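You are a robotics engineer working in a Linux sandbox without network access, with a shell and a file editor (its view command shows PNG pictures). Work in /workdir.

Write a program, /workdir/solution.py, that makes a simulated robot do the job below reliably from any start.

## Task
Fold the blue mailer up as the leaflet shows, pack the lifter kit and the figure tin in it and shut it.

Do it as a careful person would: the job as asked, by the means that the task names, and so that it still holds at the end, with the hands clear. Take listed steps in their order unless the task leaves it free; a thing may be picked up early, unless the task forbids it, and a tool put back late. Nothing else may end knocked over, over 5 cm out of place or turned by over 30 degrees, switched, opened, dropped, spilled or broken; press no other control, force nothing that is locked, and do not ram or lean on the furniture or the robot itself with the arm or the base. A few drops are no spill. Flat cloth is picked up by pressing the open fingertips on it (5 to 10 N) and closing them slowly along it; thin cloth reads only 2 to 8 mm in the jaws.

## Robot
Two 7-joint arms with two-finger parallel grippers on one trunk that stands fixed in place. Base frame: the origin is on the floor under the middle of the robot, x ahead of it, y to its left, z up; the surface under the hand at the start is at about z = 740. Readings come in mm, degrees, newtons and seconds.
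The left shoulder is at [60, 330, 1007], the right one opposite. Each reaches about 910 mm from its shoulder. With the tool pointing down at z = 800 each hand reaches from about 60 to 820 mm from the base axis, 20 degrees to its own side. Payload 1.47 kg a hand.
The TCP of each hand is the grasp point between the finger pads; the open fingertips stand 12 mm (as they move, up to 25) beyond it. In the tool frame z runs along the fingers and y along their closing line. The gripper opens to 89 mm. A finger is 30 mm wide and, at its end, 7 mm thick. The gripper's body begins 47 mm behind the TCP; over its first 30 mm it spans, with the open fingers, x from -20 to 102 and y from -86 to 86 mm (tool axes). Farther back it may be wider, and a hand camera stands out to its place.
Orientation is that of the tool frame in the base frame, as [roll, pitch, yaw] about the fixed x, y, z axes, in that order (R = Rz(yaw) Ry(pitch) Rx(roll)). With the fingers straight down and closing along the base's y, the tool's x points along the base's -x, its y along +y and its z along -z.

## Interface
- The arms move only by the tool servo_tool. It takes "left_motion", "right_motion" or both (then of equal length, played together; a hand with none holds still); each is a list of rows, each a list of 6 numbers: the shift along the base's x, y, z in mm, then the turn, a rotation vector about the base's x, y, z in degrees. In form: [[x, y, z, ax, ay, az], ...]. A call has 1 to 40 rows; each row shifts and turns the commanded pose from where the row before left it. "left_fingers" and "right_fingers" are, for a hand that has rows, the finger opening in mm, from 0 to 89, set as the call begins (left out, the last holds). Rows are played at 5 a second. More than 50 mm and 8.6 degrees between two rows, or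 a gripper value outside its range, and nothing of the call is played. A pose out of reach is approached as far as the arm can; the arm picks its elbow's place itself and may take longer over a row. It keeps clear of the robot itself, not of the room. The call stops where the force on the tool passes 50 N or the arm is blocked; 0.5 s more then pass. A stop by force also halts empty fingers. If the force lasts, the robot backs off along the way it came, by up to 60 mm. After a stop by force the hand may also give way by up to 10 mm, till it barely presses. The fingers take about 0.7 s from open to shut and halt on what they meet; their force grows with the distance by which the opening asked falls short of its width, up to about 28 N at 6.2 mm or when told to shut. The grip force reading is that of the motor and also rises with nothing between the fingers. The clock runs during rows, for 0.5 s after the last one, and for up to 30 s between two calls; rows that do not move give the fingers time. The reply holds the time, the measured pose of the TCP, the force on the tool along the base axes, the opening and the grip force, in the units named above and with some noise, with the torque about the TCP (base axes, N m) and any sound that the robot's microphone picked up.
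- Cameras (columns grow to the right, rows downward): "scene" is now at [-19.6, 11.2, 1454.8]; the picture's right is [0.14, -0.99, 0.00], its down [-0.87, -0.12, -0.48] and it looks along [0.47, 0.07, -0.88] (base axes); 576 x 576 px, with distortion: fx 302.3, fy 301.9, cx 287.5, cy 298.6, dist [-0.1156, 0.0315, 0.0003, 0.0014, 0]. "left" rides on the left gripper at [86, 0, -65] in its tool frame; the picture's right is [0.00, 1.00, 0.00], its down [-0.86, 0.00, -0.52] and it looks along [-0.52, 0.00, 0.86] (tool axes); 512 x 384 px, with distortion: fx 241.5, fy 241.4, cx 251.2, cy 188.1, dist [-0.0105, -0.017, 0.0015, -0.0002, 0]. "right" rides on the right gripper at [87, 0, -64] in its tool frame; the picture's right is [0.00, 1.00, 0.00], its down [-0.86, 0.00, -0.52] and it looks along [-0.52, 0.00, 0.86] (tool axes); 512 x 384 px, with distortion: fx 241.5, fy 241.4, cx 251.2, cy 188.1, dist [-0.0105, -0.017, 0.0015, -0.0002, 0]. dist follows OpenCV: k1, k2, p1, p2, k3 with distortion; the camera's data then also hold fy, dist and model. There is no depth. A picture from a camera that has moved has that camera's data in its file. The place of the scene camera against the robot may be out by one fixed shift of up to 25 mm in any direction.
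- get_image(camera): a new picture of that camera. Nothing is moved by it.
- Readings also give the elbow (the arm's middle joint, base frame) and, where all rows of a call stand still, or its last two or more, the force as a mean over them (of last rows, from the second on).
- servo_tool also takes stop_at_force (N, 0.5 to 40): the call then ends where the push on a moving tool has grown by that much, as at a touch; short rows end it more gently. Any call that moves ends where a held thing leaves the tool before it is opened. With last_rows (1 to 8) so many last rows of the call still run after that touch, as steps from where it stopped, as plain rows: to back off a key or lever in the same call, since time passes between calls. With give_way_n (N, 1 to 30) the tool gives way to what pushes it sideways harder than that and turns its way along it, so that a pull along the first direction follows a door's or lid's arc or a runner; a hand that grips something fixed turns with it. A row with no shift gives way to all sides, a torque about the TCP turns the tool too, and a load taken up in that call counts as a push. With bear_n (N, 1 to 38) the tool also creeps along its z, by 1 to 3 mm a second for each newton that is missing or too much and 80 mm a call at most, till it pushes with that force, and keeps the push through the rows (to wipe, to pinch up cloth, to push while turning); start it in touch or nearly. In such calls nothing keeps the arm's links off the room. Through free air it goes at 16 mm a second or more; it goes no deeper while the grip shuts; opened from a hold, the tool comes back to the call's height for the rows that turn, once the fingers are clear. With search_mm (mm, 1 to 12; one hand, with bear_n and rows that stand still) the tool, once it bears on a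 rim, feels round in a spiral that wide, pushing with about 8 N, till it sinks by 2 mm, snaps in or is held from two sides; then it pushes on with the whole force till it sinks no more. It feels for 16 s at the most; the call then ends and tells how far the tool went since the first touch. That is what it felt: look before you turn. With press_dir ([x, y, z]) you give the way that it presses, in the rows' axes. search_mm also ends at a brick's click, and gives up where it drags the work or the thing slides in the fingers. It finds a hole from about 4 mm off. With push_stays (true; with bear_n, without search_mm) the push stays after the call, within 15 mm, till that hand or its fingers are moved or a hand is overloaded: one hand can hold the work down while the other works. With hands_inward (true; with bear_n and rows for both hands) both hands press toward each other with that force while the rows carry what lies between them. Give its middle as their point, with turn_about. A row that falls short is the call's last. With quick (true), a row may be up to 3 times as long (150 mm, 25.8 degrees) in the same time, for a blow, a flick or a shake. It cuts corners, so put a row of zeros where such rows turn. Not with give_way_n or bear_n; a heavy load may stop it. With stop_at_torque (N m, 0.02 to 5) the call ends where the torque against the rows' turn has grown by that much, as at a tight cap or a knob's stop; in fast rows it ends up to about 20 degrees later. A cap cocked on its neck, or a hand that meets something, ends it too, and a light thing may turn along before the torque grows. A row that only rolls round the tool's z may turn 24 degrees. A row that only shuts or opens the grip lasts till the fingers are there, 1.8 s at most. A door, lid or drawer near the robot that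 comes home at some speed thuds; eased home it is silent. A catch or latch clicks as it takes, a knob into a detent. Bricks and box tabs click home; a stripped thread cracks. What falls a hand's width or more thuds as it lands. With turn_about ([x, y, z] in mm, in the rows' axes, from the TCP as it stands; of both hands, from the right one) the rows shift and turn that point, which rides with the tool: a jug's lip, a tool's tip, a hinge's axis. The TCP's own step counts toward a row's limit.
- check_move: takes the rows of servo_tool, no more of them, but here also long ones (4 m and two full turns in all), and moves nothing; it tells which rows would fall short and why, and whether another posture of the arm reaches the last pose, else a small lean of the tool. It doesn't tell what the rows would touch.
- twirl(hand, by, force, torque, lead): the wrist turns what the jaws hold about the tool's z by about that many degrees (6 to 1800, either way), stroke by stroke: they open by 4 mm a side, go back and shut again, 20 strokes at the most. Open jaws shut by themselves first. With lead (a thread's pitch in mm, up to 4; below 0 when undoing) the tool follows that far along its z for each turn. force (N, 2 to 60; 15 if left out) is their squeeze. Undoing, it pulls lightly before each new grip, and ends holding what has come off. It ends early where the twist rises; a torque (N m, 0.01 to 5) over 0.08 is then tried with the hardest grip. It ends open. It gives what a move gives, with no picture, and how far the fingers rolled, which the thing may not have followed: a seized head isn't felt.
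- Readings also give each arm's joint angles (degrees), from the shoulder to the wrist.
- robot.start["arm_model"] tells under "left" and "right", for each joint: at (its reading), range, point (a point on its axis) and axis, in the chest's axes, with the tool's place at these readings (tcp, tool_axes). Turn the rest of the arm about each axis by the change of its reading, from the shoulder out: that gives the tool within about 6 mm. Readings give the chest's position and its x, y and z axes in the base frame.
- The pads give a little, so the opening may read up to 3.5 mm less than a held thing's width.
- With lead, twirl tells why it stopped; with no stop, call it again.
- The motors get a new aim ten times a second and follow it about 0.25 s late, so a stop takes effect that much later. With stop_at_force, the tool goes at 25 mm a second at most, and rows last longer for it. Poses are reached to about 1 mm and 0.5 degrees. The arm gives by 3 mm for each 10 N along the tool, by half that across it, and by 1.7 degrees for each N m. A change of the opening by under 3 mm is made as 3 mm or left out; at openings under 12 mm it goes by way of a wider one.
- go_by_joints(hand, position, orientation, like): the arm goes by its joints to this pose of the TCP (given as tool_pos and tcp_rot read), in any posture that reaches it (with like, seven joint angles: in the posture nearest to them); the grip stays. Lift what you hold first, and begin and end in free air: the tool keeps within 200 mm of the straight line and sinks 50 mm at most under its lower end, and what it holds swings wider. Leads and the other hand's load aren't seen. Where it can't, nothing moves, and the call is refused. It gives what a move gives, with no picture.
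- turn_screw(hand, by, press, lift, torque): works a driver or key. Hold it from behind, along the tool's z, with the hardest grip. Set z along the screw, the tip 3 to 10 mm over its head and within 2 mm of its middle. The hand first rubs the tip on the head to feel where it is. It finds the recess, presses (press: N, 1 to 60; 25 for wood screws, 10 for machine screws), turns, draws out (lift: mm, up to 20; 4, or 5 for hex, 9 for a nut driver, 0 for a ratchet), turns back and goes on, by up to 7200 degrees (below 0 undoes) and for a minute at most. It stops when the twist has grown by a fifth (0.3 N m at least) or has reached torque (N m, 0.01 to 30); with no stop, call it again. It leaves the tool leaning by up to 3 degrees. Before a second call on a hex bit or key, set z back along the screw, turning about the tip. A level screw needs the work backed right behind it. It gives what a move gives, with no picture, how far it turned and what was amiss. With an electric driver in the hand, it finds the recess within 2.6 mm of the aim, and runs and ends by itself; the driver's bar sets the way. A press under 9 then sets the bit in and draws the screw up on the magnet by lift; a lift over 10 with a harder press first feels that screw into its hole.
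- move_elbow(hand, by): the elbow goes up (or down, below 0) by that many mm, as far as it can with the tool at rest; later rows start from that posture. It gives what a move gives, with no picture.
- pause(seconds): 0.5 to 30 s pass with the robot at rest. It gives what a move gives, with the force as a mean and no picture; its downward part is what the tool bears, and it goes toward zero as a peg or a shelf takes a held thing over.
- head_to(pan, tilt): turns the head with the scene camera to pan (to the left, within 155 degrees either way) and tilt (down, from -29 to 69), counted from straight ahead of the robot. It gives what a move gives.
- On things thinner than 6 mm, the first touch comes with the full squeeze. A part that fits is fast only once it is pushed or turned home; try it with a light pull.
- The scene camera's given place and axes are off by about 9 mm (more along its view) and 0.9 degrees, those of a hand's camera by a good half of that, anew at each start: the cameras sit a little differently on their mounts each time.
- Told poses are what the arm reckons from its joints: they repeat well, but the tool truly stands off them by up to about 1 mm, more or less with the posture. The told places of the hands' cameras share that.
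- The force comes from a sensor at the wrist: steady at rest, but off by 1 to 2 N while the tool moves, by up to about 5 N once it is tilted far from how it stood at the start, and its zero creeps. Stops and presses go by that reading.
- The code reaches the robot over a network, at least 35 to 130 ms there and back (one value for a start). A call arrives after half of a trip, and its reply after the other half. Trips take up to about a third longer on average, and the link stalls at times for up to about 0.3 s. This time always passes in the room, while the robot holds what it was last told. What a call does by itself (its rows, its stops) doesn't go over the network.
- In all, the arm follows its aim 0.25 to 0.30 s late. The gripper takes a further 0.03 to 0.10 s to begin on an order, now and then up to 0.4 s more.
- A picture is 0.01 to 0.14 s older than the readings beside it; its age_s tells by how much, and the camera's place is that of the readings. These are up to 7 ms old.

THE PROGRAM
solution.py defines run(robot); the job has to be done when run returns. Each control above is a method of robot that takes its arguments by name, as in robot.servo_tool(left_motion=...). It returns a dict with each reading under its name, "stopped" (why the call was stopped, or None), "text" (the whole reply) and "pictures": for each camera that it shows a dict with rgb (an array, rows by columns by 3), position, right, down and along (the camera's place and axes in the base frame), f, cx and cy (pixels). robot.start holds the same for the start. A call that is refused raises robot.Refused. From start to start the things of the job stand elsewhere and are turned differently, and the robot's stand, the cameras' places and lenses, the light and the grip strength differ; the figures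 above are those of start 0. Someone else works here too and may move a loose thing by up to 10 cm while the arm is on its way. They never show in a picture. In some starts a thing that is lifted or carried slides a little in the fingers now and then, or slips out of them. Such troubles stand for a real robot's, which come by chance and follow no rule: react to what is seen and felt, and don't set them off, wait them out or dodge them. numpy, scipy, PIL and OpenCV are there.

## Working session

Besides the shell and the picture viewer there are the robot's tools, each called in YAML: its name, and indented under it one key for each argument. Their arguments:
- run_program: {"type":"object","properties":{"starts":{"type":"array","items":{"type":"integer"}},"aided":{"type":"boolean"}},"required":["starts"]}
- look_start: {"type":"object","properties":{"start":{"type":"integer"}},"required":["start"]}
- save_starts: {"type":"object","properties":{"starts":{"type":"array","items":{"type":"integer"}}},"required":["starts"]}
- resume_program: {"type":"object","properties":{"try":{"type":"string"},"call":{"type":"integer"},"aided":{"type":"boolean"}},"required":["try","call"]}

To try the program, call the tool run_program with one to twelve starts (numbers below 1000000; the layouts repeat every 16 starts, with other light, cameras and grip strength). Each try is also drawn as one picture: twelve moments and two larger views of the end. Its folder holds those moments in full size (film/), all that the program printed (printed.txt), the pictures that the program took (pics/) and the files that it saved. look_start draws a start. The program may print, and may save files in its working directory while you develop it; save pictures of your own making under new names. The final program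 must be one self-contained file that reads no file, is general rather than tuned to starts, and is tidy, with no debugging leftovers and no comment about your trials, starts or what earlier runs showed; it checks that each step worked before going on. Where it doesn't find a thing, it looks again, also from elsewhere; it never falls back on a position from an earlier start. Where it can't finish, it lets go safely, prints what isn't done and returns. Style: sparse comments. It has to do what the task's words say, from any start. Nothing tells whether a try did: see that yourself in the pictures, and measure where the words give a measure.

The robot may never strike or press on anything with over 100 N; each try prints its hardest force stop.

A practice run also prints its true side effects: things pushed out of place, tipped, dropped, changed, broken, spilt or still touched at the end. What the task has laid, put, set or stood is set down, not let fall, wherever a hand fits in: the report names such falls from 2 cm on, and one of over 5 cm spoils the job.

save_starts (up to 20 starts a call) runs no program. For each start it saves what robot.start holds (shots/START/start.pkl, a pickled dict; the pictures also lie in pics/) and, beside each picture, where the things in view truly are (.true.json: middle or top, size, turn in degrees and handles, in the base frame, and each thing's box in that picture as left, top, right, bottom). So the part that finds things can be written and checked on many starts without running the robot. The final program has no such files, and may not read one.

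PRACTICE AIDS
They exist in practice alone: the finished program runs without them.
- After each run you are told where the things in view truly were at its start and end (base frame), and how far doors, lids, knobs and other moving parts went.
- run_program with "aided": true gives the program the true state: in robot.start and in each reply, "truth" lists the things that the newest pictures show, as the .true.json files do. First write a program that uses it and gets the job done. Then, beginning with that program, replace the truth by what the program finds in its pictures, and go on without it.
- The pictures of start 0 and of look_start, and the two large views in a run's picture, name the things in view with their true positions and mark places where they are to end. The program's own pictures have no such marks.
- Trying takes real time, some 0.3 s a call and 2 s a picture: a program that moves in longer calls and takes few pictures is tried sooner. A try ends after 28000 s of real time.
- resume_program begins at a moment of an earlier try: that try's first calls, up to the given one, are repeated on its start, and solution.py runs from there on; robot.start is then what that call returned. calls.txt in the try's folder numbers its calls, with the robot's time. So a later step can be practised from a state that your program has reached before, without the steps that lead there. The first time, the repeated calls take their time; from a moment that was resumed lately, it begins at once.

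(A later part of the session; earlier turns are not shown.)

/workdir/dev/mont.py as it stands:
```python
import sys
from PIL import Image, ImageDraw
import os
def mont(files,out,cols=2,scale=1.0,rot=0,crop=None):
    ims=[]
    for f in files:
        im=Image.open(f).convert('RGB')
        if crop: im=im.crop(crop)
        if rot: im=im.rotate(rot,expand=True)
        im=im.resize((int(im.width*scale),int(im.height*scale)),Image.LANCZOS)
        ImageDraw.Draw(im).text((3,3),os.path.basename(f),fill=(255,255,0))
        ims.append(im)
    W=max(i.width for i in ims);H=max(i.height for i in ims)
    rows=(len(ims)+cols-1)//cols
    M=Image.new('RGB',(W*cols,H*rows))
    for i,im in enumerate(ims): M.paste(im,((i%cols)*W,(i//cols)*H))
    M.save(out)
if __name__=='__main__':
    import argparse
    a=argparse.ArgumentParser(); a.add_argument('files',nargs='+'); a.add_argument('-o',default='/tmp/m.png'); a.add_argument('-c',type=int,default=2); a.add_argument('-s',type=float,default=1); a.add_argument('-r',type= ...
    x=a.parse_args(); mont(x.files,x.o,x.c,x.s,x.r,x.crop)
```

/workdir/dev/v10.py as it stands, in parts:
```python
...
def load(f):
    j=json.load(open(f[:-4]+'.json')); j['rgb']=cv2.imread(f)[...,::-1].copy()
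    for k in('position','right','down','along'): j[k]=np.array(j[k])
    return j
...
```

run_program:
  starts: [408,409,410,411,412,413,414,415]
  aided: false

```text
start 408: the program ran to its end; ended at 713 s after 422 calls; force stops 0; side effects: none; picture: runs/068_start408/film.png
truly, at the start (base frame, mm): blue mailer middle [369.0, 71.0, 741.0], turned -116.0 degrees; lifter kit middle [434.0, -287.0, 759.0], turned 78.0 degrees; blue mailer inside top [373.0, 70.0, 743.0], turned -116.0 degrees; figure tin middle [530.0, -313.0, 758.0], turned 71.0 degrees; blue mailer left back ear middle [489.0, 133.0, 741.0], turned to 0.0 degrees (shut 90.0, open 0.0); blue mailer left outer wall middle [421.0, 180.0, 741.0], turned to -0.0 degrees (shut 90.0, open 0.0); blue mailer back wall middle [444.0, 35.0, 741.0], turned to -0.0 degrees (shut 90.0, open 0.0); blue mailer left wall top middle [436.0, 211.0, 741.0], turned to -0.0 degrees (shut 90.0, open 0.0); blue mailer left inner wall middle [451.0, 242.0, 741.0], turned to -0.0 degrees (shut 90.0, open 0.0); blue mailer left lid wing middle [561.0, 91.0, 741.0], turned to 0.0 degrees (shut 90.0, open 0.0); blue mailer left front ear middle [342.0, 204.0, 741.0], turned to -0.0 degrees (shut 90.0, open 0.0); blue mailer lid middle [518.0, 0.0, 741.0], turned to -0.0 degrees (shut 90.0, open 0.0); blue mailer front wall middle [295.0, 107.0, 741.0], turned to 0.0 degrees (shut 90.0, open 0.0); swap goods board middle [482.0, -300.0, 745.0], turned 75.0 degrees; blue mailer right back ear middle [396.0, -61.0, 741.0], turned to 0.0 degrees (shut 90.0, open 0.0); blue mailer right outer wall middle [317.0, -37.0, 741.0], turned to -0.0 degrees (shut 90.0, open 0.0)
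truly, at the end (base frame, mm): blue mailer left wall top middle [413.0, 215.0, 804.0], turned to 92.2 degrees (shut 90.0, open 0.0); blue mailer right wall top middle [418.0, 45.0, 805.0], turned to 90.3 degrees (shut 90.0, open 0.0); blue mailer left lid wing middle [414.0, 207.0, 779.0], turned to 89.0 degrees (shut 90.0, open 0.0); blue mailer left outer wall middle [413.0, 219.0, 773.0], turned to 89.6 degrees (shut 90.0, open 0.0); blue mailer right lid wing middle [419.0, 53.0, 779.0], turned to 89.0 degrees (shut 90.0, open 0.0); blue mailer right outer wall middle [418.0, 42.0, 773.0], turned to 89.6 degrees (shut 90.0, open 0.0); blue mailer left inner wall middle [413.0, 211.0, 774.0], turned to 87.2 degrees (shut 90.0, open 0.0); blue mailer right inner wall middle [418.0, 49.0, 774.0], turned to 89.1 degrees (shut 90.0, open 0.0); blue mailer lid middle [416.0, 130.0, 802.0], turned to 91.3 degrees (shut 90.0, open 0.0); blue mailer front wall middle [364.0, 128.0, 773.0], turned to 89.2 degrees (shut 90.0, open 0.0); blue mailer back wall middle [466.0, 132.0, 773.0], turned to 91.1 degrees (shut 90.0, open 0.0); swap goods board middle [482.0, -300.0, 745.0], turned 75.0 degrees; mailer leaflet middle [773.0, -6.0, 873.0], turned -88.0 degrees
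truly, parts that move: blue mailer left back ear turns from 90 (shut) to 0 (open) degrees: 0 at the start, -15 to 155.3 on the way, 90 at the end; blue mailer left outer wall turns from 90 (shut) to 0 (open) degrees: -0 at the start, -0 to 90.4 on the way, 89.6 at the end; blue mailer back wall turns from 90 (shut) to 0 (open) degrees: -0 at the start, -0 to 143.3 on the way, 91.1 at the end; blue mailer left wall top turns from 90 (shut) to 0 (open) degrees: -0 at the start, -0 to 96.9 on the way, 92.2 at the end; blue mailer left inner wall turns from 90 (shut) to 0 (open) degrees: -0 at the start, -0 to 109.4 on the way, 87.2 at the end; blue mailer left lid wing turns from 90 (shut) to 0 (open) degrees: 0 at the start, 0 to 156.1 on the way, 89 at the end; blue mailer left front ear turns from 90 (shut) to 0 (open) degrees: -0 at the start, -23.5 to 150.4 on the way, 90 at the end; blue mailer lid turns from 90 (shut) to 0 (open) degrees: -0 at the start, -100.6 to 91.5 on the way, 91.3 at the end

start 409: the program ran to its end; ended at 630 s after 398 calls; force stops 0; side effects: none; picture: runs/068_start409/film.png
truly, at the start (base frame, mm): blue mailer middle [391.0, 98.0, 741.0], turned -96.0 degrees; lifter kit middle [457.0, -238.0, 759.0], turned 113.0 degrees; blue mailer inside top [395.0, 98.0, 743.0], turned -96.0 degrees; figure tin middle [551.0, -204.0, 758.0], turned 106.0 degrees; blue mailer left outer wall middle [403.0, 218.0, 741.0], turned to -0.0 degrees (shut 90.0, open 0.0); blue mailer left back ear middle [483.0, 197.0, 741.0], turned to 0.0 degrees (shut 90.0, open 0.0); blue mailer left wall top middle [406.0, 252.0, 741.0], turned to -0.0 degrees (shut 90.0, open 0.0); swap goods board middle [504.0, -221.0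, 745.0], turned 110.0 degrees; blue mailer back wall middle [473.0, 90.0, 741.0], turned to -0.0 degrees (shut 90.0, open 0.0); blue mailer left inner wall middle [410.0, 286.0, 741.0], turned to -0.0 degrees (shut 90.0, open 0.0); blue mailer left front ear middle [320.0, 213.0, 741.0], turned to -0.0 degrees (shut 90.0, open 0.0); blue mailer left lid wing middle [564.0, 181.0, 741.0], turned to 0.0 degrees (shut 90.0, open 0.0); blue mailer front wall middle [308.0, 107.0, 741.0], turned to 0.0 degrees (shut 90.0, open 0.0); blue mailer right inner wall middle [372.0, -90.0, 741.0], turned to -0.0 degrees (shut 90.0, open 0.0); blue mailer lid middle [554.0, 82.0, 741.0], turned to -0.0 degrees (shut 90.0, open 0.0); blue mailer right wall top middle [375.0, -56.0, 741.0], turned to -0.0 degrees (shut 90.0, open 0.0)
truly, at the end (base frame, mm): blue mailer middle [418.0, 129.0, 741.0], turned -88.0 degrees; lifter kit middle [495.0, -228.0, 759.0], turned 113.0 degrees; blue mailer inside top [422.0, 129.0, 743.0], turned -88.0 degrees; figure tin middle [551.0, -204.0, 758.0], turned 106.0 degrees; blue mailer left lid wing middle [489.0, 208.0, 855.0], turned to 90.2 degrees (shut 90.0, open 0.0); blue mailer right lid wing middle [495.0, 55.0, 855.0], turned to 90.3 degrees (shut 90.0, open 0.0); blue mailer right wall top middle [421.0, 44.0, 805.0], turned to 89.5 degrees (shut 90.0, open 0.0); blue mailer left wall top middle [415.0, 214.0, 804.0], turned to 92.7 degrees (shut 90.0, open 0.0); blue mailer right outer wall middle [421.0, 40.0, 773.0], turned to 89.6 degrees (shut 90.0, open 0.0); blue mailer left outer wall middle [414.0, 217.0, 773.0], turned to 89.6 degrees (shut 90.0, open 0.0); blue mailer right front ear middle [392.0, 43.0, 772.0],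 turned to 89.4 degrees (shut 90.0, open 0.0); blue mailer right inner wall middle [421.0, 47.0, 774.0], turned to 89.9 degrees (shut 90.0, open 0.0); blue mailer left inner wall middle [415.0, 210.0, 774.0], turned to 86.6 degrees (shut 90.0, open 0.0); blue mailer left front ear middle [386.0, 213.0, 772.0], turned to 89.4 degrees (shut 90.0, open 0.0); blue mailer tuck flap middle [533.0, 133.0, 896.0], turned to 72.7 degrees (shut 90.0, open 0.0); blue mailer right back ear middle [450.0, 45.0, 772.0], turned to 89.4 degrees (shut 90.0, open 0.0)
truly, parts that move: blue mailer left outer wall turns from 90 (shut) to 0 (open) degrees: -0 at the start, -0 to 90.4 on the way, 89.6 at the end; blue mailer left back ear turns from 90 (shut) to 0 (open) degrees: 0 at the start, -16.3 to 153.9 on the way, 89.4 at the end; blue mailer left wall top turns from 90 (shut) to 0 (open) degrees: -0 at the start, -0 to 97.4 on the way, 92.7 at the end; blue mailer back wall turns from 90 (shut) to 0 (open) degrees: -0 at the start, -0 to 143.7 on the way, 89.6 at the end; blue mailer left inner wall turns from 90 (shut) to 0 (open) degrees: -0 at the start, -0 to 109.6 on the way, 86.6 at the end; blue mailer left front ear turns from 90 (shut) to 0 (open) degrees: -0 at the start, -23 to 153.6 on the way, 89.4 at the end; blue mailer left lid wing turns from 90 (shut) to 0 (open) degrees: 0 at the start, 0 to 157.8 on the way, 90.2 at the end; blue mailer front wall turns from 90 (shut) to 0 (open) degrees: 0 at the start, -20.9 to 146.6 on the way, 89.9 at the end
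Trouble: the fingers do not fit round the lifter kit
Trouble: the fingers do not fit round the lifter kit
Trouble: the fingers do not fit round the lifter kit
Trouble: the fingers do not fit round the lifter kit
Not done (it has not worked in four attempts): packing the kit, packing the tin, shutting the lid

start 410: the program ran to its end; ended at 783 s after 438 calls; force stops 0; side effects: none; picture: runs/068_start410/film.png
truly, at the start (base frame, mm): blue mailer middle [357.0, 179.0, 741.0], turned -124.0 degrees; lifter kit middle [467.0, -132.0, 759.0], turned 11.0 degrees; blue mailer inside top [360.0, 177.0, 743.0], turned -124.0 degrees; figure tin middle [481.0, -231.0, 758.0], turned 4.0 degrees; swap goods board middle [474.0, -182.0, 745.0], turned 8.0 degrees; blue mailer left outer wall middle [424.0, 278.0, 741.0], turned to -0.0 degrees (shut 90.0, open 0.0); blue mailer left back ear middle [485.0, 222.0, 741.0], turned to 0.0 degrees (shut 90.0, open 0.0); blue mailer back wall middle [425.0, 132.0, 741.0], turned to -0.0 degrees (shut 90.0, open 0.0); blue mailer left wall top middle [444.0, 307.0, 741.0], turned to -0.0 degrees (shut 90.0, open 0.0); blue mailer left front ear middle [350.0, 314.0, 741.0], turned to -0.0 degrees (shut 90.0, open 0.0); blue mailer front wall middle [288.0, 226.0, 741.0], turned to 0.0 degrees (shut 90.0, open 0.0); blue mailer left inner wall middle [463.0, 335.0, 741.0], turned to -0.0 degrees (shut 90.0, open 0.0); blue mailer left lid wing middle [549.0, 169.0, 741.0], turned to 0.0 degrees (shut 90.0, open 0.0); blue mailer right lid wing middle [436.0, 4.0, 741.0], turned to 0.0 degrees (shut 90.0, open 0.0); blue mailer lid middle [492.0, 86.0, 741.0], turned to -0.0 degrees (shut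 90.0, open 0.0); blue mailer right back ear middle [363.0, 44.0, 741.0], turned to 0.0 degrees (shut 90.0, open 0.0)
truly, at the end (base frame, mm): blue mailer left wall top middle [397.0, 273.0, 804.0], turned to 94.1 degrees (shut 90.0, open 0.0); blue mailer right wall top middle [409.0, 103.0, 805.0], turned to 88.5 degrees (shut 90.0, open 0.0); blue mailer left lid wing middle [399.0, 265.0, 779.0], turned to 90.1 degrees (shut 90.0, open 0.0); blue mailer left outer wall middle [397.0, 276.0, 773.0], turned to 89.6 degrees (shut 90.0, open 0.0); blue mailer right outer wall middle [410.0, 100.0, 773.0], turned to 89.6 degrees (shut 90.0, open 0.0); blue mailer right lid wing middle [410.0, 111.0, 779.0], turned to 89.1 degrees (shut 90.0, open 0.0); blue mailer left inner wall middle [397.0, 269.0, 773.0], turned to 85.3 degrees (shut 90.0, open 0.0); blue mailer right inner wall middle [409.0, 107.0, 774.0], turned to 90.8 degrees (shut 90.0, open 0.0); blue mailer lid middle [404.0, 188.0, 802.0], turned to 91.3 degrees (shut 90.0, open 0.0); blue mailer front wall middle [351.0, 184.0, 773.0], turned to 89.3 degrees (shut 90.0, open 0.0); blue mailer back wall middle [454.0, 192.0, 773.0], turned to 91.1 degrees (shut 90.0, open 0.0); swap goods board middle [474.0, -182.0, 745.0], turned 8.0 degrees; mailer leaflet middle [726.0, 246.0, 873.0], turned -88.0 degrees
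truly, parts that move: blue mailer left outer wall turns from 90 (shut) to 0 (open) degrees: -0 at the start, -0 to 90.4 on the way, 89.6 at the end; blue mailer left back ear turns from 90 (shut) to 0 (open) degrees: 0 at the start, -15.9 to 152.4 on the way, 89.4 at the end; blue mailer back wall turns from 90 (shut) to 0 (open) degrees: -0 at the start, -0 to 143.6 on the way, 91.1 at the end; blue mailer left wall top turns from 90 (shut) to 0 (open) degrees: -0 at the start, -0 to 98.1 on the way, 94.1 at the end; blue mailer left front ear turns from 90 (shut) to 0 (open) degrees: -0 at the start, -23.7 to 153.2 on the way, 90 at the end; blue mailer front wall turns from 90 (shut) to 0 (open) degrees: 0 at the start, -19 to 146.8 on the way, 89.3 at the end; blue mailer left inner wall turns from 90 (shut) to 0 (open) degrees: -0 at the start, -0 to 109.3 on the way, 85.3 at the end; blue mailer left lid wing turns from 90 (shut) to 0 (open) degrees: 0 at the start, 0 to 157.7 on the way, 90.1 at the end

start 411: the program ran to its end; ended at 712 s after 418 calls; force stops 0; side effects: none; picture: runs/068_start411/film.png
truly, at the start (base frame, mm): blue mailer middle [442.0, 231.0, 741.0], turned -87.0 degrees; lifter kit middle [441.0, -126.0, 759.0], turned 41.0 degrees; blue mailer inside top [446.0, 231.0, 743.0], turned -87.0 degrees; figure tin middle [502.0, -205.0, 758.0], turned 34.0 degrees; blue mailer left outer wall middle [435.0, 351.0, 741.0], turned to -0.0 degrees (shut 90.0, open 0.0); swap goods board middle [472.0, -166.0, 745.0], turned 38.0 degrees; blue mailer left back ear middle [517.0, 343.0, 741.0], turned to 0.0 degrees (shut 90.0, open 0.0); blue mailer left wall top middle [434.0, 386.0, 741.0], turned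 to -0.0 degrees (shut 90.0, open 0.0); blue mailer left front ear middle [355.0, 334.0, 741.0], turned to -0.0 degrees (shut 90.0, open 0.0); blue mailer back wall middle [525.0, 235.0, 741.0], turned to -0.0 degrees (shut 90.0, open 0.0); blue mailer left inner wall middle [432.0, 419.0, 741.0], turned to -0.0 degrees (shut 90.0, open 0.0); blue mailer front wall middle [359.0, 227.0, 741.0], turned to 0.0 degrees (shut 90.0, open 0.0); blue mailer left lid wing middle [600.0, 339.0, 741.0], turned to 0.0 degrees (shut 90.0, open 0.0); blue mailer lid middle [606.0, 239.0, 741.0], turned to -0.0 degrees (shut 90.0, open 0.0); blue mailer right back ear middle [529.0, 128.0, 741.0], turned to 0.0 degrees (shut 90.0, open 0.0); blue mailer right outer wall middle [448.0, 111.0, 741.0], turned to -0.0 degrees (shut 90.0, open 0.0)
truly, at the end (base frame, mm): blue mailer left wall top middle [402.0, 285.0, 805.0], turned to 90.2 degrees (shut 90.0, open 0.0); blue mailer right wall top middle [403.0, 115.0, 804.0], turned to 90.7 degrees (shut 90.0, open 0.0); blue mailer left lid wing middle [404.0, 277.0, 779.0], turned to 89.0 degrees (shut 90.0, open 0.0); blue mailer left outer wall middle [402.0, 289.0, 773.0], turned to 89.6 degrees (shut 90.0, open 0.0); blue mailer right outer wall middle [403.0, 111.0, 773.0], turned to 89.6 degrees (shut 90.0, open 0.0); blue mailer right lid wing middle [404.0, 123.0, 779.0], turned to 89.0 degrees (shut 90.0, open 0.0); blue mailer left inner wall middle [402.0, 281.0, 774.0], turned to 89.2 degrees (shut 90.0, open 0.0); blue mailer right inner wall middle [402.0, 119.0, 774.0], turned to 88.6 degrees (shut 90.0, open 0.0); blue mailer lid middle [403.0, 200.0, 802.0], turned to 91.4 degrees (shut 90.0, open 0.0); blue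 mailer front wall middle [350.0, 200.0, 773.0], turned to 89.3 degrees (shut 90.0, open 0.0); blue mailer back wall middle [453.0, 200.0, 773.0], turned to 91.1 degrees (shut 90.0, open 0.0); swap goods board middle [472.0, -166.0, 745.0], turned 38.0 degrees
truly, parts that move: blue mailer left outer wall turns from 90 (shut) to 0 (open) degrees: -0 at the start, -0 to 90.1 on the way, 89.6 at the end; blue mailer left back ear turns from 90 (shut) to 0 (open) degrees: 0 at the start, -17.3 to 154.1 on the way, 89.4 at the end; blue mailer left wall top turns from 90 (shut) to 0 (open) degrees: -0 at the start, -0 to 96.3 on the way, 90.2 at the end; blue mailer left front ear turns from 90 (shut) to 0 (open) degrees: -0 at the start, -21.7 to 152.8 on the way, 89.5 at the end; blue mailer back wall turns from 90 (shut) to 0 (open) degrees: -0 at the start, -0 to 144.2 on the way, 91.1 at the end; blue mailer left inner wall turns from 90 (shut) to 0 (open) degrees: -0 at the start, -0 to 109.6 on the way, 89.2 at the end; blue mailer front wall turns from 90 (shut) to 0 (open) degrees: 0 at the start, -19.1 to 146.1 on the way, 89.3 at the end; blue mailer left lid wing turns from 90 (shut) to 0 (open) degrees: 0 at the start, 0 to 154 on the way, 89 at the end

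start 412: the program ran to its end; ended at 713 s after 413 calls; force stops 0; side effects: none; picture: runs/068_start412/film.png
truly, at the start (base frame, mm): blue mailer middle [353.0, 183.0, 741.0], turned -83.0 degrees; lifter kit middle [455.0, -86.0, 759.0], turned 32.0 degrees; blue mailer inside top [357.0, 184.0, 743.0], turned -83.0 degrees; figure tin middle [503.0, -174.0, 758.0], turned 25.0 degrees; blue mailer left back ear middle [421.0, 299.0, 741.0], turned to 0.0 degrees (shut 90.0, open 0.0); blue mailer back wall middle [435.0, 193.0, 741.0], turned to -0.0 degrees (shut 90.0, open 0.0); blue mailer left lid wing middle [504.0, 302.0, 741.0], turned to 0.0 degrees (shut 90.0, open 0.0); blue mailer lid middle [516.0, 202.0, 741.0], turned to -0.0 degrees (shut 90.0, open 0.0); swap goods board middle [479.0, -130.0, 745.0], turned 29.0 degrees; blue mailer left outer wall middle [339.0, 302.0, 741.0], turned to -0.0 degrees (shut 90.0, open 0.0); blue mailer left wall top middle [335.0, 337.0, 741.0], turned to -0.0 degrees (shut 90.0, open 0.0); blue mailer tuck flap middle [593.0, 211.0, 741.0], turned to -0.0 degrees (shut 90.0, open 0.0); blue mailer left inner wall middle [331.0, 371.0, 741.0], turned to -0.0 degrees (shut 90.0, open 0.0); blue mailer right inner wall middle [374.0, -4.0, 741.0], turned to -0.0 degrees (shut 90.0, open 0.0); blue mailer right back ear middle [446.0, 86.0, 741.0], turned to 0.0 degrees (shut 90.0, open 0.0); blue mailer right lid wing middle [527.0, 103.0, 741.0], turned to 0.0 degrees (shut 90.0, open 0.0)
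truly, at the end (base frame, mm): blue mailer left wall top middle [405.0, 314.0, 804.0], turned to 93.9 degrees (shut 90.0, open 0.0); blue mailer right wall top middle [409.0, 144.0, 805.0], turned to 85.7 degrees (shut 90.0, open 0.0); blue mailer left lid wing middle [407.0, 306.0, 779.0], turned to 90.0 degrees (shut 90.0, open 0.0); blue mailer left outer wall middle [405.0, 318.0, 773.0], turned to 89.6 degrees (shut 90.0, open 0.0); blue mailer right lid wing middle [410.0, 152.0, 779.0], turned to 89.3 degrees (shut 90.0, open 0.0); blue mailer right outer wall middle [409.0, 141.0, 773.0], turned to 89.6 degrees (shut 90.0, open 0.0); blue mailer left inner wall middle [405.0, 310.0, 773.0], turned to 85.4 degrees (shut 90.0, open 0.0); blue mailer right inner wall middle [409.0, 148.0, 774.0], turned to 93.6 degrees (shut 90.0, open 0.0); blue mailer lid middle [407.0, 229.0, 802.0], turned to 91.4 degrees (shut 90.0, open 0.0); blue mailer front wall middle [355.0, 228.0, 773.0], turned to 89.3 degrees (shut 90.0, open 0.0); blue mailer tuck flap middle [358.0, 228.0, 772.0], turned to 88.2 degrees (shut 90.0, open 0.0); blue mailer back wall middle [458.0, 230.0, 773.0], turned to 91.1 degrees (shut 90.0, open 0.0); swap goods board middle [479.0, -131.0, 745.0], turned 29.0 degrees; mailer leaflet middle [762.0, 158.0, 873.0], turned -82.0 degrees
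truly, parts that move: blue mailer left back ear turns from 90 (shut) to 0 (open) degrees: 0 at the start, -17.6 to 154.3 on the way, 89.4 at the end; blue mailer back wall turns from 90 (shut) to 0 (open) degrees: -0 at the start, -0 to 144.3 on the way, 91.1 at the end; blue mailer left lid wing turns from 90 (shut) to 0 (open) degrees: 0 at the start, 0 to 157.5 on the way, 90 at the end; blue mailer lid turns from 90 (shut) to 0 (open) degrees: -0 at the start, -101.1 to 91.5 on the way, 91.4 at the end; blue mailer left outer wall turns from 90 (shut) to 0 (open) degrees: -0 at the start, -0 to 90.4 on the way, 89.6 at the end; blue mailer left wall top turns from 90 (shut) to 0 (open) degrees: -0 at the start, -0 to 96.3 on the way, 93.9 at the end; blue mailer tuck flap turns from 90 (shut) to 0 (open) degrees: -0 at the start, -0.3 to 134.5 on the way, 88.2 at the end; blue mailer left inner wall turns from 90 (shut) to 0 (open) degrees: -0 at the start, -0 to 106.9 on the way, 85.4 at the end

start 413: the program ran to its end; ended at 682 s after 403 calls; force stops 0; side effects: none; picture: runs/068_start413/film.png
truly, at the start (base frame, mm): blue mailer middle [523.0, 218.0, 741.0], turned -74.0 degrees; lifter kit middle [513.0, -136.0, 759.0], turned 17.0 degrees; blue mailer inside top [526.0, 219.0, 743.0], turned -74.0 degrees; figure tin middle [537.0, -234.0, 758.0], turned 10.0 degrees; swap goods board middle [525.0, -185.0, 745.0], turned 14.0 degrees; blue mailer front wall middle [443.0, 195.0, 741.0], turned to 0.0 degrees (shut 90.0, open 0.0); blue mailer left front ear middle [415.0, 299.0, 741.0], turned to -0.0 degrees (shut 90.0, open 0.0); blue mailer right front ear middle [474.0, 92.0, 741.0], turned to -0.0 degrees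 (shut 90.0, open 0.0); blue mailer left outer wall middle [490.0, 333.0, 741.0], turned to -0.0 degrees (shut 90.0, open 0.0); blue mailer left wall top middle [480.0, 367.0, 741.0], turned to -0.0 degrees (shut 90.0, open 0.0); blue mailer right inner wall middle [575.0, 36.0, 741.0], turned to -0.0 degrees (shut 90.0, open 0.0); blue mailer right outer wall middle [556.0, 102.0, 741.0], turned to -0.0 degrees (shut 90.0, open 0.0); blue mailer back wall middle [603.0, 241.0, 741.0], turned to -0.0 degrees (shut 90.0, open 0.0); blue mailer left inner wall middle [471.0, 399.0, 741.0], turned to -0.0 degrees (shut 90.0, open 0.0); blue mailer right wall top middle [565.0, 69.0, 741.0], turned to -0.0 degrees (shut 90.0, open 0.0); blue mailer left back ear middle [571.0, 344.0, 741.0], turned to 0.0 degrees (shut 90.0, open 0.0)
truly, at the end (base frame, mm): blue mailer left wall top middle [413.0, 246.0, 804.0], turned to 91.8 degrees (shut 90.0, open 0.0); blue mailer right wall top middle [415.0, 75.0, 805.0], turned to 89.1 degrees (shut 90.0, open 0.0); blue mailer left outer wall middle [413.0, 249.0, 773.0], turned to 89.6 degrees (shut 90.0, open 0.0); blue mailer left lid wing middle [414.0, 237.0, 779.0], turned to 90.8 degrees (shut 90.0, open 0.0); blue mailer right lid wing middle [417.0, 83.0, 779.0], turned to 89.0 degrees (shut 90.0, open 0.0); blue mailer right outer wall middle [415.0, 72.0, 773.0], turned to 89.6 degrees (shut 90.0, open 0.0); blue mailer left inner wall middle [413.0, 242.0, 774.0], turned to 87.6 degrees (shut 90.0, open 0.0); blue mailer right inner wall middle [415.0, 79.0, 774.0], turned to 90.2 degrees (shut 90.0, open 0.0); blue mailer lid middle [414.0, 160.0, 802.0], turned to 91.3 degrees (shut 90.0, open 0.0); blue mailer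 front wall middle [362.0, 160.0, 773.0], turned to 89.2 degrees (shut 90.0, open 0.0); blue mailer back wall middle [465.0, 161.0, 773.0], turned to 91.1 degrees (shut 90.0, open 0.0); swap goods board middle [525.0, -185.0, 745.0], turned 14.0 degrees
truly, parts that move: blue mailer front wall turns from 90 (shut) to 0 (open) degrees: 0 at the start, -19.2 to 146.6 on the way, 89.2 at the end; blue mailer left front ear turns from 90 (shut) to 0 (open) degrees: -0 at the start, -23 to 153.2 on the way, 90 at the end; blue mailer right front ear turns from 90 (shut) to 0 (open) degrees: -0 at the start, -23 to 155.4 on the way, 89.4 at the end; blue mailer left outer wall turns from 90 (shut) to 0 (open) degrees: -0 at the start, -0 to 90.4 on the way, 89.6 at the end; blue mailer left wall top turns from 90 (shut) to 0 (open) degrees: -0 at the start, -0 to 97.7 on the way, 91.8 at the end; blue mailer right inner wall turns from 90 (shut) to 0 (open) degrees: -0 at the start, -0 to 109.2 on the way, 90.2 at the end; blue mailer right outer wall turns from 90 (shut) to 0 (open) degrees: -0 at the start, -0 to 90.4 on the way, 89.6 at the end; blue mailer back wall turns from 90 (shut) to 0 (open) degrees: -0 at the start, -0 to 143.3 on the way, 91.1 at the end

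start 414: the program ran to its end; ended at 668 s after 404 calls; force stops 0; side effects: none; picture: runs/068_start414/film.png
truly, at the start (base frame, mm): blue mailer middle [342.0, 149.0, 741.0], turned -87.0 degrees; lifter kit middle [373.0, -216.0, 759.0], turned 80.0 degrees; blue mailer inside top [346.0, 150.0, 743.0], turned -87.0 degrees; figure tin middle [471.0, -239.0, 758.0], turned 73.0 degrees; blue mailer back wall middle [425.0, 153.0, 741.0], turned to -0.0 degrees (shut 90.0, open 0.0); swap goods board middle [422.0, -227.0, 745.0], turned 77.0 degrees; blue mailer left back ear middle [419.0, 261.0, 741.0], turned to 0.0 degrees (shut 90.0, open 0.0); blue mailer lid middle [507.0, 157.0, 741.0], turned to -0.0 degrees (shut 90.0, open 0.0); blue mailer left lid wing middle [502.0, 257.0, 741.0], turned to 0.0 degrees (shut 90.0, open 0.0); blue mailer left outer wall middle [337.0, 269.0, 741.0], turned to -0.0 degrees (shut 90.0, open 0.0); blue mailer right back ear middle [429.0, 46.0, 741.0], turned to 0.0 degrees (shut 90.0, open 0.0); blue mailer left wall top middle [335.0, 304.0, 741.0], turned to -0.0 degrees (shut 90.0, open 0.0); blue mailer right lid wing middle [511.0, 57.0, 741.0], turned to 0.0 degrees (shut 90.0, open 0.0); blue mailer tuck flap middle [584.0, 161.0, 741.0], turned to -0.0 degrees (shut 90.0, open 0.0); blue mailer front wall middle [260.0, 145.0, 741.0], turned to -0.0 degrees (shut 90.0, open 0.0); blue mailer left inner wall middle [333.0, 338.0, 741.0], turned to -0.0 degrees (shut 90.0, open 0.0)
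truly, at the end (base frame, mm): blue mailer left wall top middle [412.0, 235.0, 804.0], turned to 90.5 degrees (shut 90.0, open 0.0); blue mailer right wall top middle [421.0, 65.0, 805.0], turned to 89.8 degrees (shut 90.0, open 0.0); blue mailer left lid wing middle [414.0, 227.0, 779.0], turned to 89.7 degrees (shut 90.0, open 0.0); blue mailer left outer wall middle [412.0, 238.0, 773.0], turned to 89.6 degrees (shut 90.0, open 0.0); blue mailer right outer wall middle [421.0, 61.0, 773.0], turned to 89.6 degrees (shut 90.0, open 0.0); blue mailer right lid wing middle [422.0, 74.0, 779.0], turned to 91.5 degrees (shut 90.0, open 0.0); blue mailer left inner wall middle [412.0, 231.0, 774.0], turned to 88.9 degrees (shut 90.0, open 0.0); blue mailer right inner wall middle [421.0, 69.0, 774.0], turned to 89.5 degrees (shut 90.0, open 0.0); blue mailer lid middle [417.0, 150.0, 802.0], turned to 91.2 degrees (shut 90.0, open 0.0); blue mailer front wall middle [365.0, 147.0, 773.0], turned to 89.2 degrees (shut 90.0, open 0.0); blue mailer tuck flap middle [368.0, 147.0, 772.0], turned to 88.4 degrees (shut 90.0, open 0.0); blue mailer back wall middle [467.0, 153.0, 773.0], turned to 91.2 degrees (shut 90.0, open 0.0); swap goods board middle [422.0, -227.0, 745.0], turned 77.0 degrees; mailer leaflet middle [786.0, -25.0, 873.0], turned -109.0 degrees
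truly, parts that move: blue mailer back wall turns from 90 (shut) to 0 (open) degrees: -0 at the start, -0 to 144.2 on the way, 91.2 at the end; blue mailer left back ear turns from 90 (shut) to 0 (open) degrees: 0 at the start, -17.5 to 153.6 on the way, 89.4 at the end; blue mailer lid turns from 90 (shut) to 0 (open) degrees: -0 at the start, -101.5 to 91.5 on the way, 91.2 at the end; blue mailer left lid wing turns from 90 (shut) to 0 (open) degrees: 0 at the start, 0 to 157.6 on the way, 89.7 at the end; blue mailer left outer wall turns from 90 (shut) to 0 (open) degrees: -0 at the start, -0 to 90.4 on the way, 89.6 at the end; blue mailer right back ear turns from 90 (shut) to 0 (open) degrees: 0 at the start, -17.5 to 153 on the way, 89.4 at the end; blue mailer left wall top turns from 90 (shut) to 0 (open) degrees: -0 at the start, -0 to 97.5 on the way, 90.5 at the end; blue mailer right lid wing turns from 90 (shut) to 0 (open) degrees: 0 at the start, 0 to 159.5 on the way, 91.5 at the end

start 415: the program ran to its end; ended at 709 s after 403 calls; force stops 0; side effects: none; picture: runs/068_start415/film.png
truly, at the start (base frame, mm): blue mailer middle [332.0, 109.0, 741.0], turned -112.0 degrees; lifter kit middle [394.0, -345.0, 759.0], turned -117.0 degrees; blue mailer inside top [336.0, 108.0, 743.0], turned -112.0 degrees; figure tin middle [308.0, -295.0, 758.0], turned -124.0 degrees; blue mailer lid middle [484.0, 48.0, 741.0], turned to -0.0 degrees (shut 90.0, open 0.0); blue mailer back wall middle [409.0, 78.0, 741.0], turned to -0.0 degrees (shut 90.0, open 0.0); blue mailer left lid wing middle [522.0, 141.0, 741.0], turned to 0.0 degrees (shut 90.0, open 0.0); blue mailer tuck flap middle [556.0, 19.0, 741.0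], turned to -0.0 degrees (shut 90.0, open 0.0); blue mailer right lid wing middle [447.0, -45.0, 741.0], turned to 0.0 degrees (shut 90.0, open 0.0); blue mailer left back ear middle [448.0, 178.0, 741.0], turned to 0.0 degrees (shut 90.0, open 0.0); blue mailer right back ear middle [367.0, -21.0, 741.0], turned to 0.0 degrees (shut 90.0, open 0.0); blue mailer left outer wall middle [377.0, 221.0, 741.0], turned to -0.0 degrees (shut 90.0, open 0.0); blue mailer right outer wall middle [287.0, -2.0, 741.0], turned to -0.0 degrees (shut 90.0, open 0.0); blue mailer left wall top middle [390.0, 253.0, 741.0], turned to -0.0 degrees (shut 90.0, open 0.0); swap goods board middle [351.0, -320.0, 745.0], turned -120.0 degrees; blue mailer right wall top middle [274.0, -34.0, 741.0], turned to -0.0 degrees (shut 90.0, open 0.0)
truly, at the end (base frame, mm): blue mailer left wall top middle [407.0, 212.0, 804.0], turned to 92.5 degrees (shut 90.0, open 0.0); blue mailer right wall top middle [416.0, 41.0, 805.0], turned to 88.1 degrees (shut 90.0, open 0.0); blue mailer left lid wing middle [409.0, 203.0, 780.0], turned to 90.4 degrees (shut 90.0, open 0.0); blue mailer left outer wall middle [407.0, 215.0, 773.0], turned to 89.6 degrees (shut 90.0, open 0.0); blue mailer right lid wing middle [417.0, 50.0, 780.0], turned to 90.1 degrees (shut 90.0, open 0.0); blue mailer right outer wall middle [417.0, 38.0, 773.0], turned to 89.6 degrees (shut 90.0, open 0.0); blue mailer left inner wall middle [407.0, 208.0, 774.0], turned to 86.8 degrees (shut 90.0, open 0.0); blue mailer right inner wall middle [416.0, 45.0, 774.0], turned to 91.3 degrees (shut 90.0, open 0.0); blue mailer lid middle [412.0, 126.0, 803.0], turned to 91.1 degrees (shut 90.0, open 0.0); blue mailer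 front wall middle [360.0, 124.0, 773.0], turned to 89.3 degrees (shut 90.0, open 0.0); blue mailer back wall middle [462.0, 129.0, 773.0], turned to 91.1 degrees (shut 90.0, open 0.0); swap goods board middle [351.0, -320.0, 745.0], turned -120.0 degrees; mailer leaflet middle [747.0, 169.0, 873.0], turned -86.0 degrees
truly, parts that move: blue mailer lid turns from 90 (shut) to 0 (open) degrees: -0 at the start, -101.4 to 91.5 on the way, 91.1 at the end; blue mailer back wall turns from 90 (shut) to 0 (open) degrees: -0 at the start, -0 to 143.3 on the way, 91.1 at the end; blue mailer left lid wing turns from 90 (shut) to 0 (open) degrees: 0 at the start, 0 to 158.4 on the way, 90.4 at the end; blue mailer tuck flap turns from 90 (shut) to 0 (open) degrees: -0 at the start, -1.8 to 134.2 on the way, 88.5 at the end; blue mailer right lid wing turns from 90 (shut) to 0 (open) degrees: 0 at the start, 0 to 157.7 on the way, 90.1 at the end; blue mailer left back ear turns from 90 (shut) to 0 (open) degrees: 0 at the start, -14.8 to 153.7 on the way, 89.4 at the end; blue mailer right back ear turns from 90 (shut) to 0 (open) degrees: 0 at the start, -14.8 to 155.8 on the way, 89.4 at the end; blue mailer left outer wall turns from 90 (shut) to 0 (open) degrees: -0 at the start, -0 to 90.4 on the way, 89.6 at the end
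```

```bash
cd /workdir; P=runs/068_start409/pics; ls $P | grep png | sort -n | tail -42 | tr '\n' ' '; awk '$1>=316 && $1<=345' runs/068_start409/calls.txt | tr '\n' '|'; python3 - <<'E'
import json,glob
f=sorted(glob.glob('/workdir/shots/*/pics/*scene*.true.json'))[0]
d=json.load(open(f)); d=d if isinstance(d,list) else d.get('things',d)
print([ (t['name'],t['size']) for t in d if 'board' in t['name']])
E
F=$(ls $P/*right.png | sort | tail -16 | head -4); python3 dev/mont.py $F -c 2 -s 0.9 -o /tmp/m.png
```

```text
318_right.png 319_scene.png 334_left.png 335_right.png 336_scene.png 338_right.png 340_right.png 342_right.png 344_right.png 351_left.png 352_right.png 353_scene.png 358_left.png 359_right.png 360_scene.png 361_right.png 362_left.png 365_scene.png 368_right.png 370_right.png 377_left.png 378_right.png 379_scene.png 384_left.png 385_right.png 386_scene.png 387_right.png 388_left.png 391_scene.png 394_right.png 396_right.png 403_left.png 404_right.png 405_scene.png 410_left.png 411_right.png 412_scene.png 413_right.png 414_left.png 417_scene.png 420_right.png 422_right.png 316 548.3 s servo_tool|317 549.9 s servo_tool|318 553.0 s servo_tool|319 554.9 s go_by_joints|320 556.4 s servo_tool|321 556.5 s get_image|322 556.6 s get_image|323 556.7 s get_image|324 559.4 s servo_tool|325 560.2 s go_by_joints|326 561.0 s go_by_joints|327 561.8 s servo_tool|328 561.9 s get_image|329 562.0 s get_image|330 562.1 s get_image|331 562.2 s get_image|332 562.4 s get_image|333 564.3 s go_by_joints|334 565.4 s head_to|335 565.5 s get_image|336 566.6 s head_to|337 568.5 s servo_tool|338 568.6 s get_image|339 570.0 s servo_tool|340 570.1 s get_image|341 571.9 s servo_tool|342 574.3 s servo_tool|343 576.6 s servo_tool|344 579.1 s servo_tool|345 581.2 s go_by_joints|[('swap goods board',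 [150.0, 220.0, 10.0])]
```

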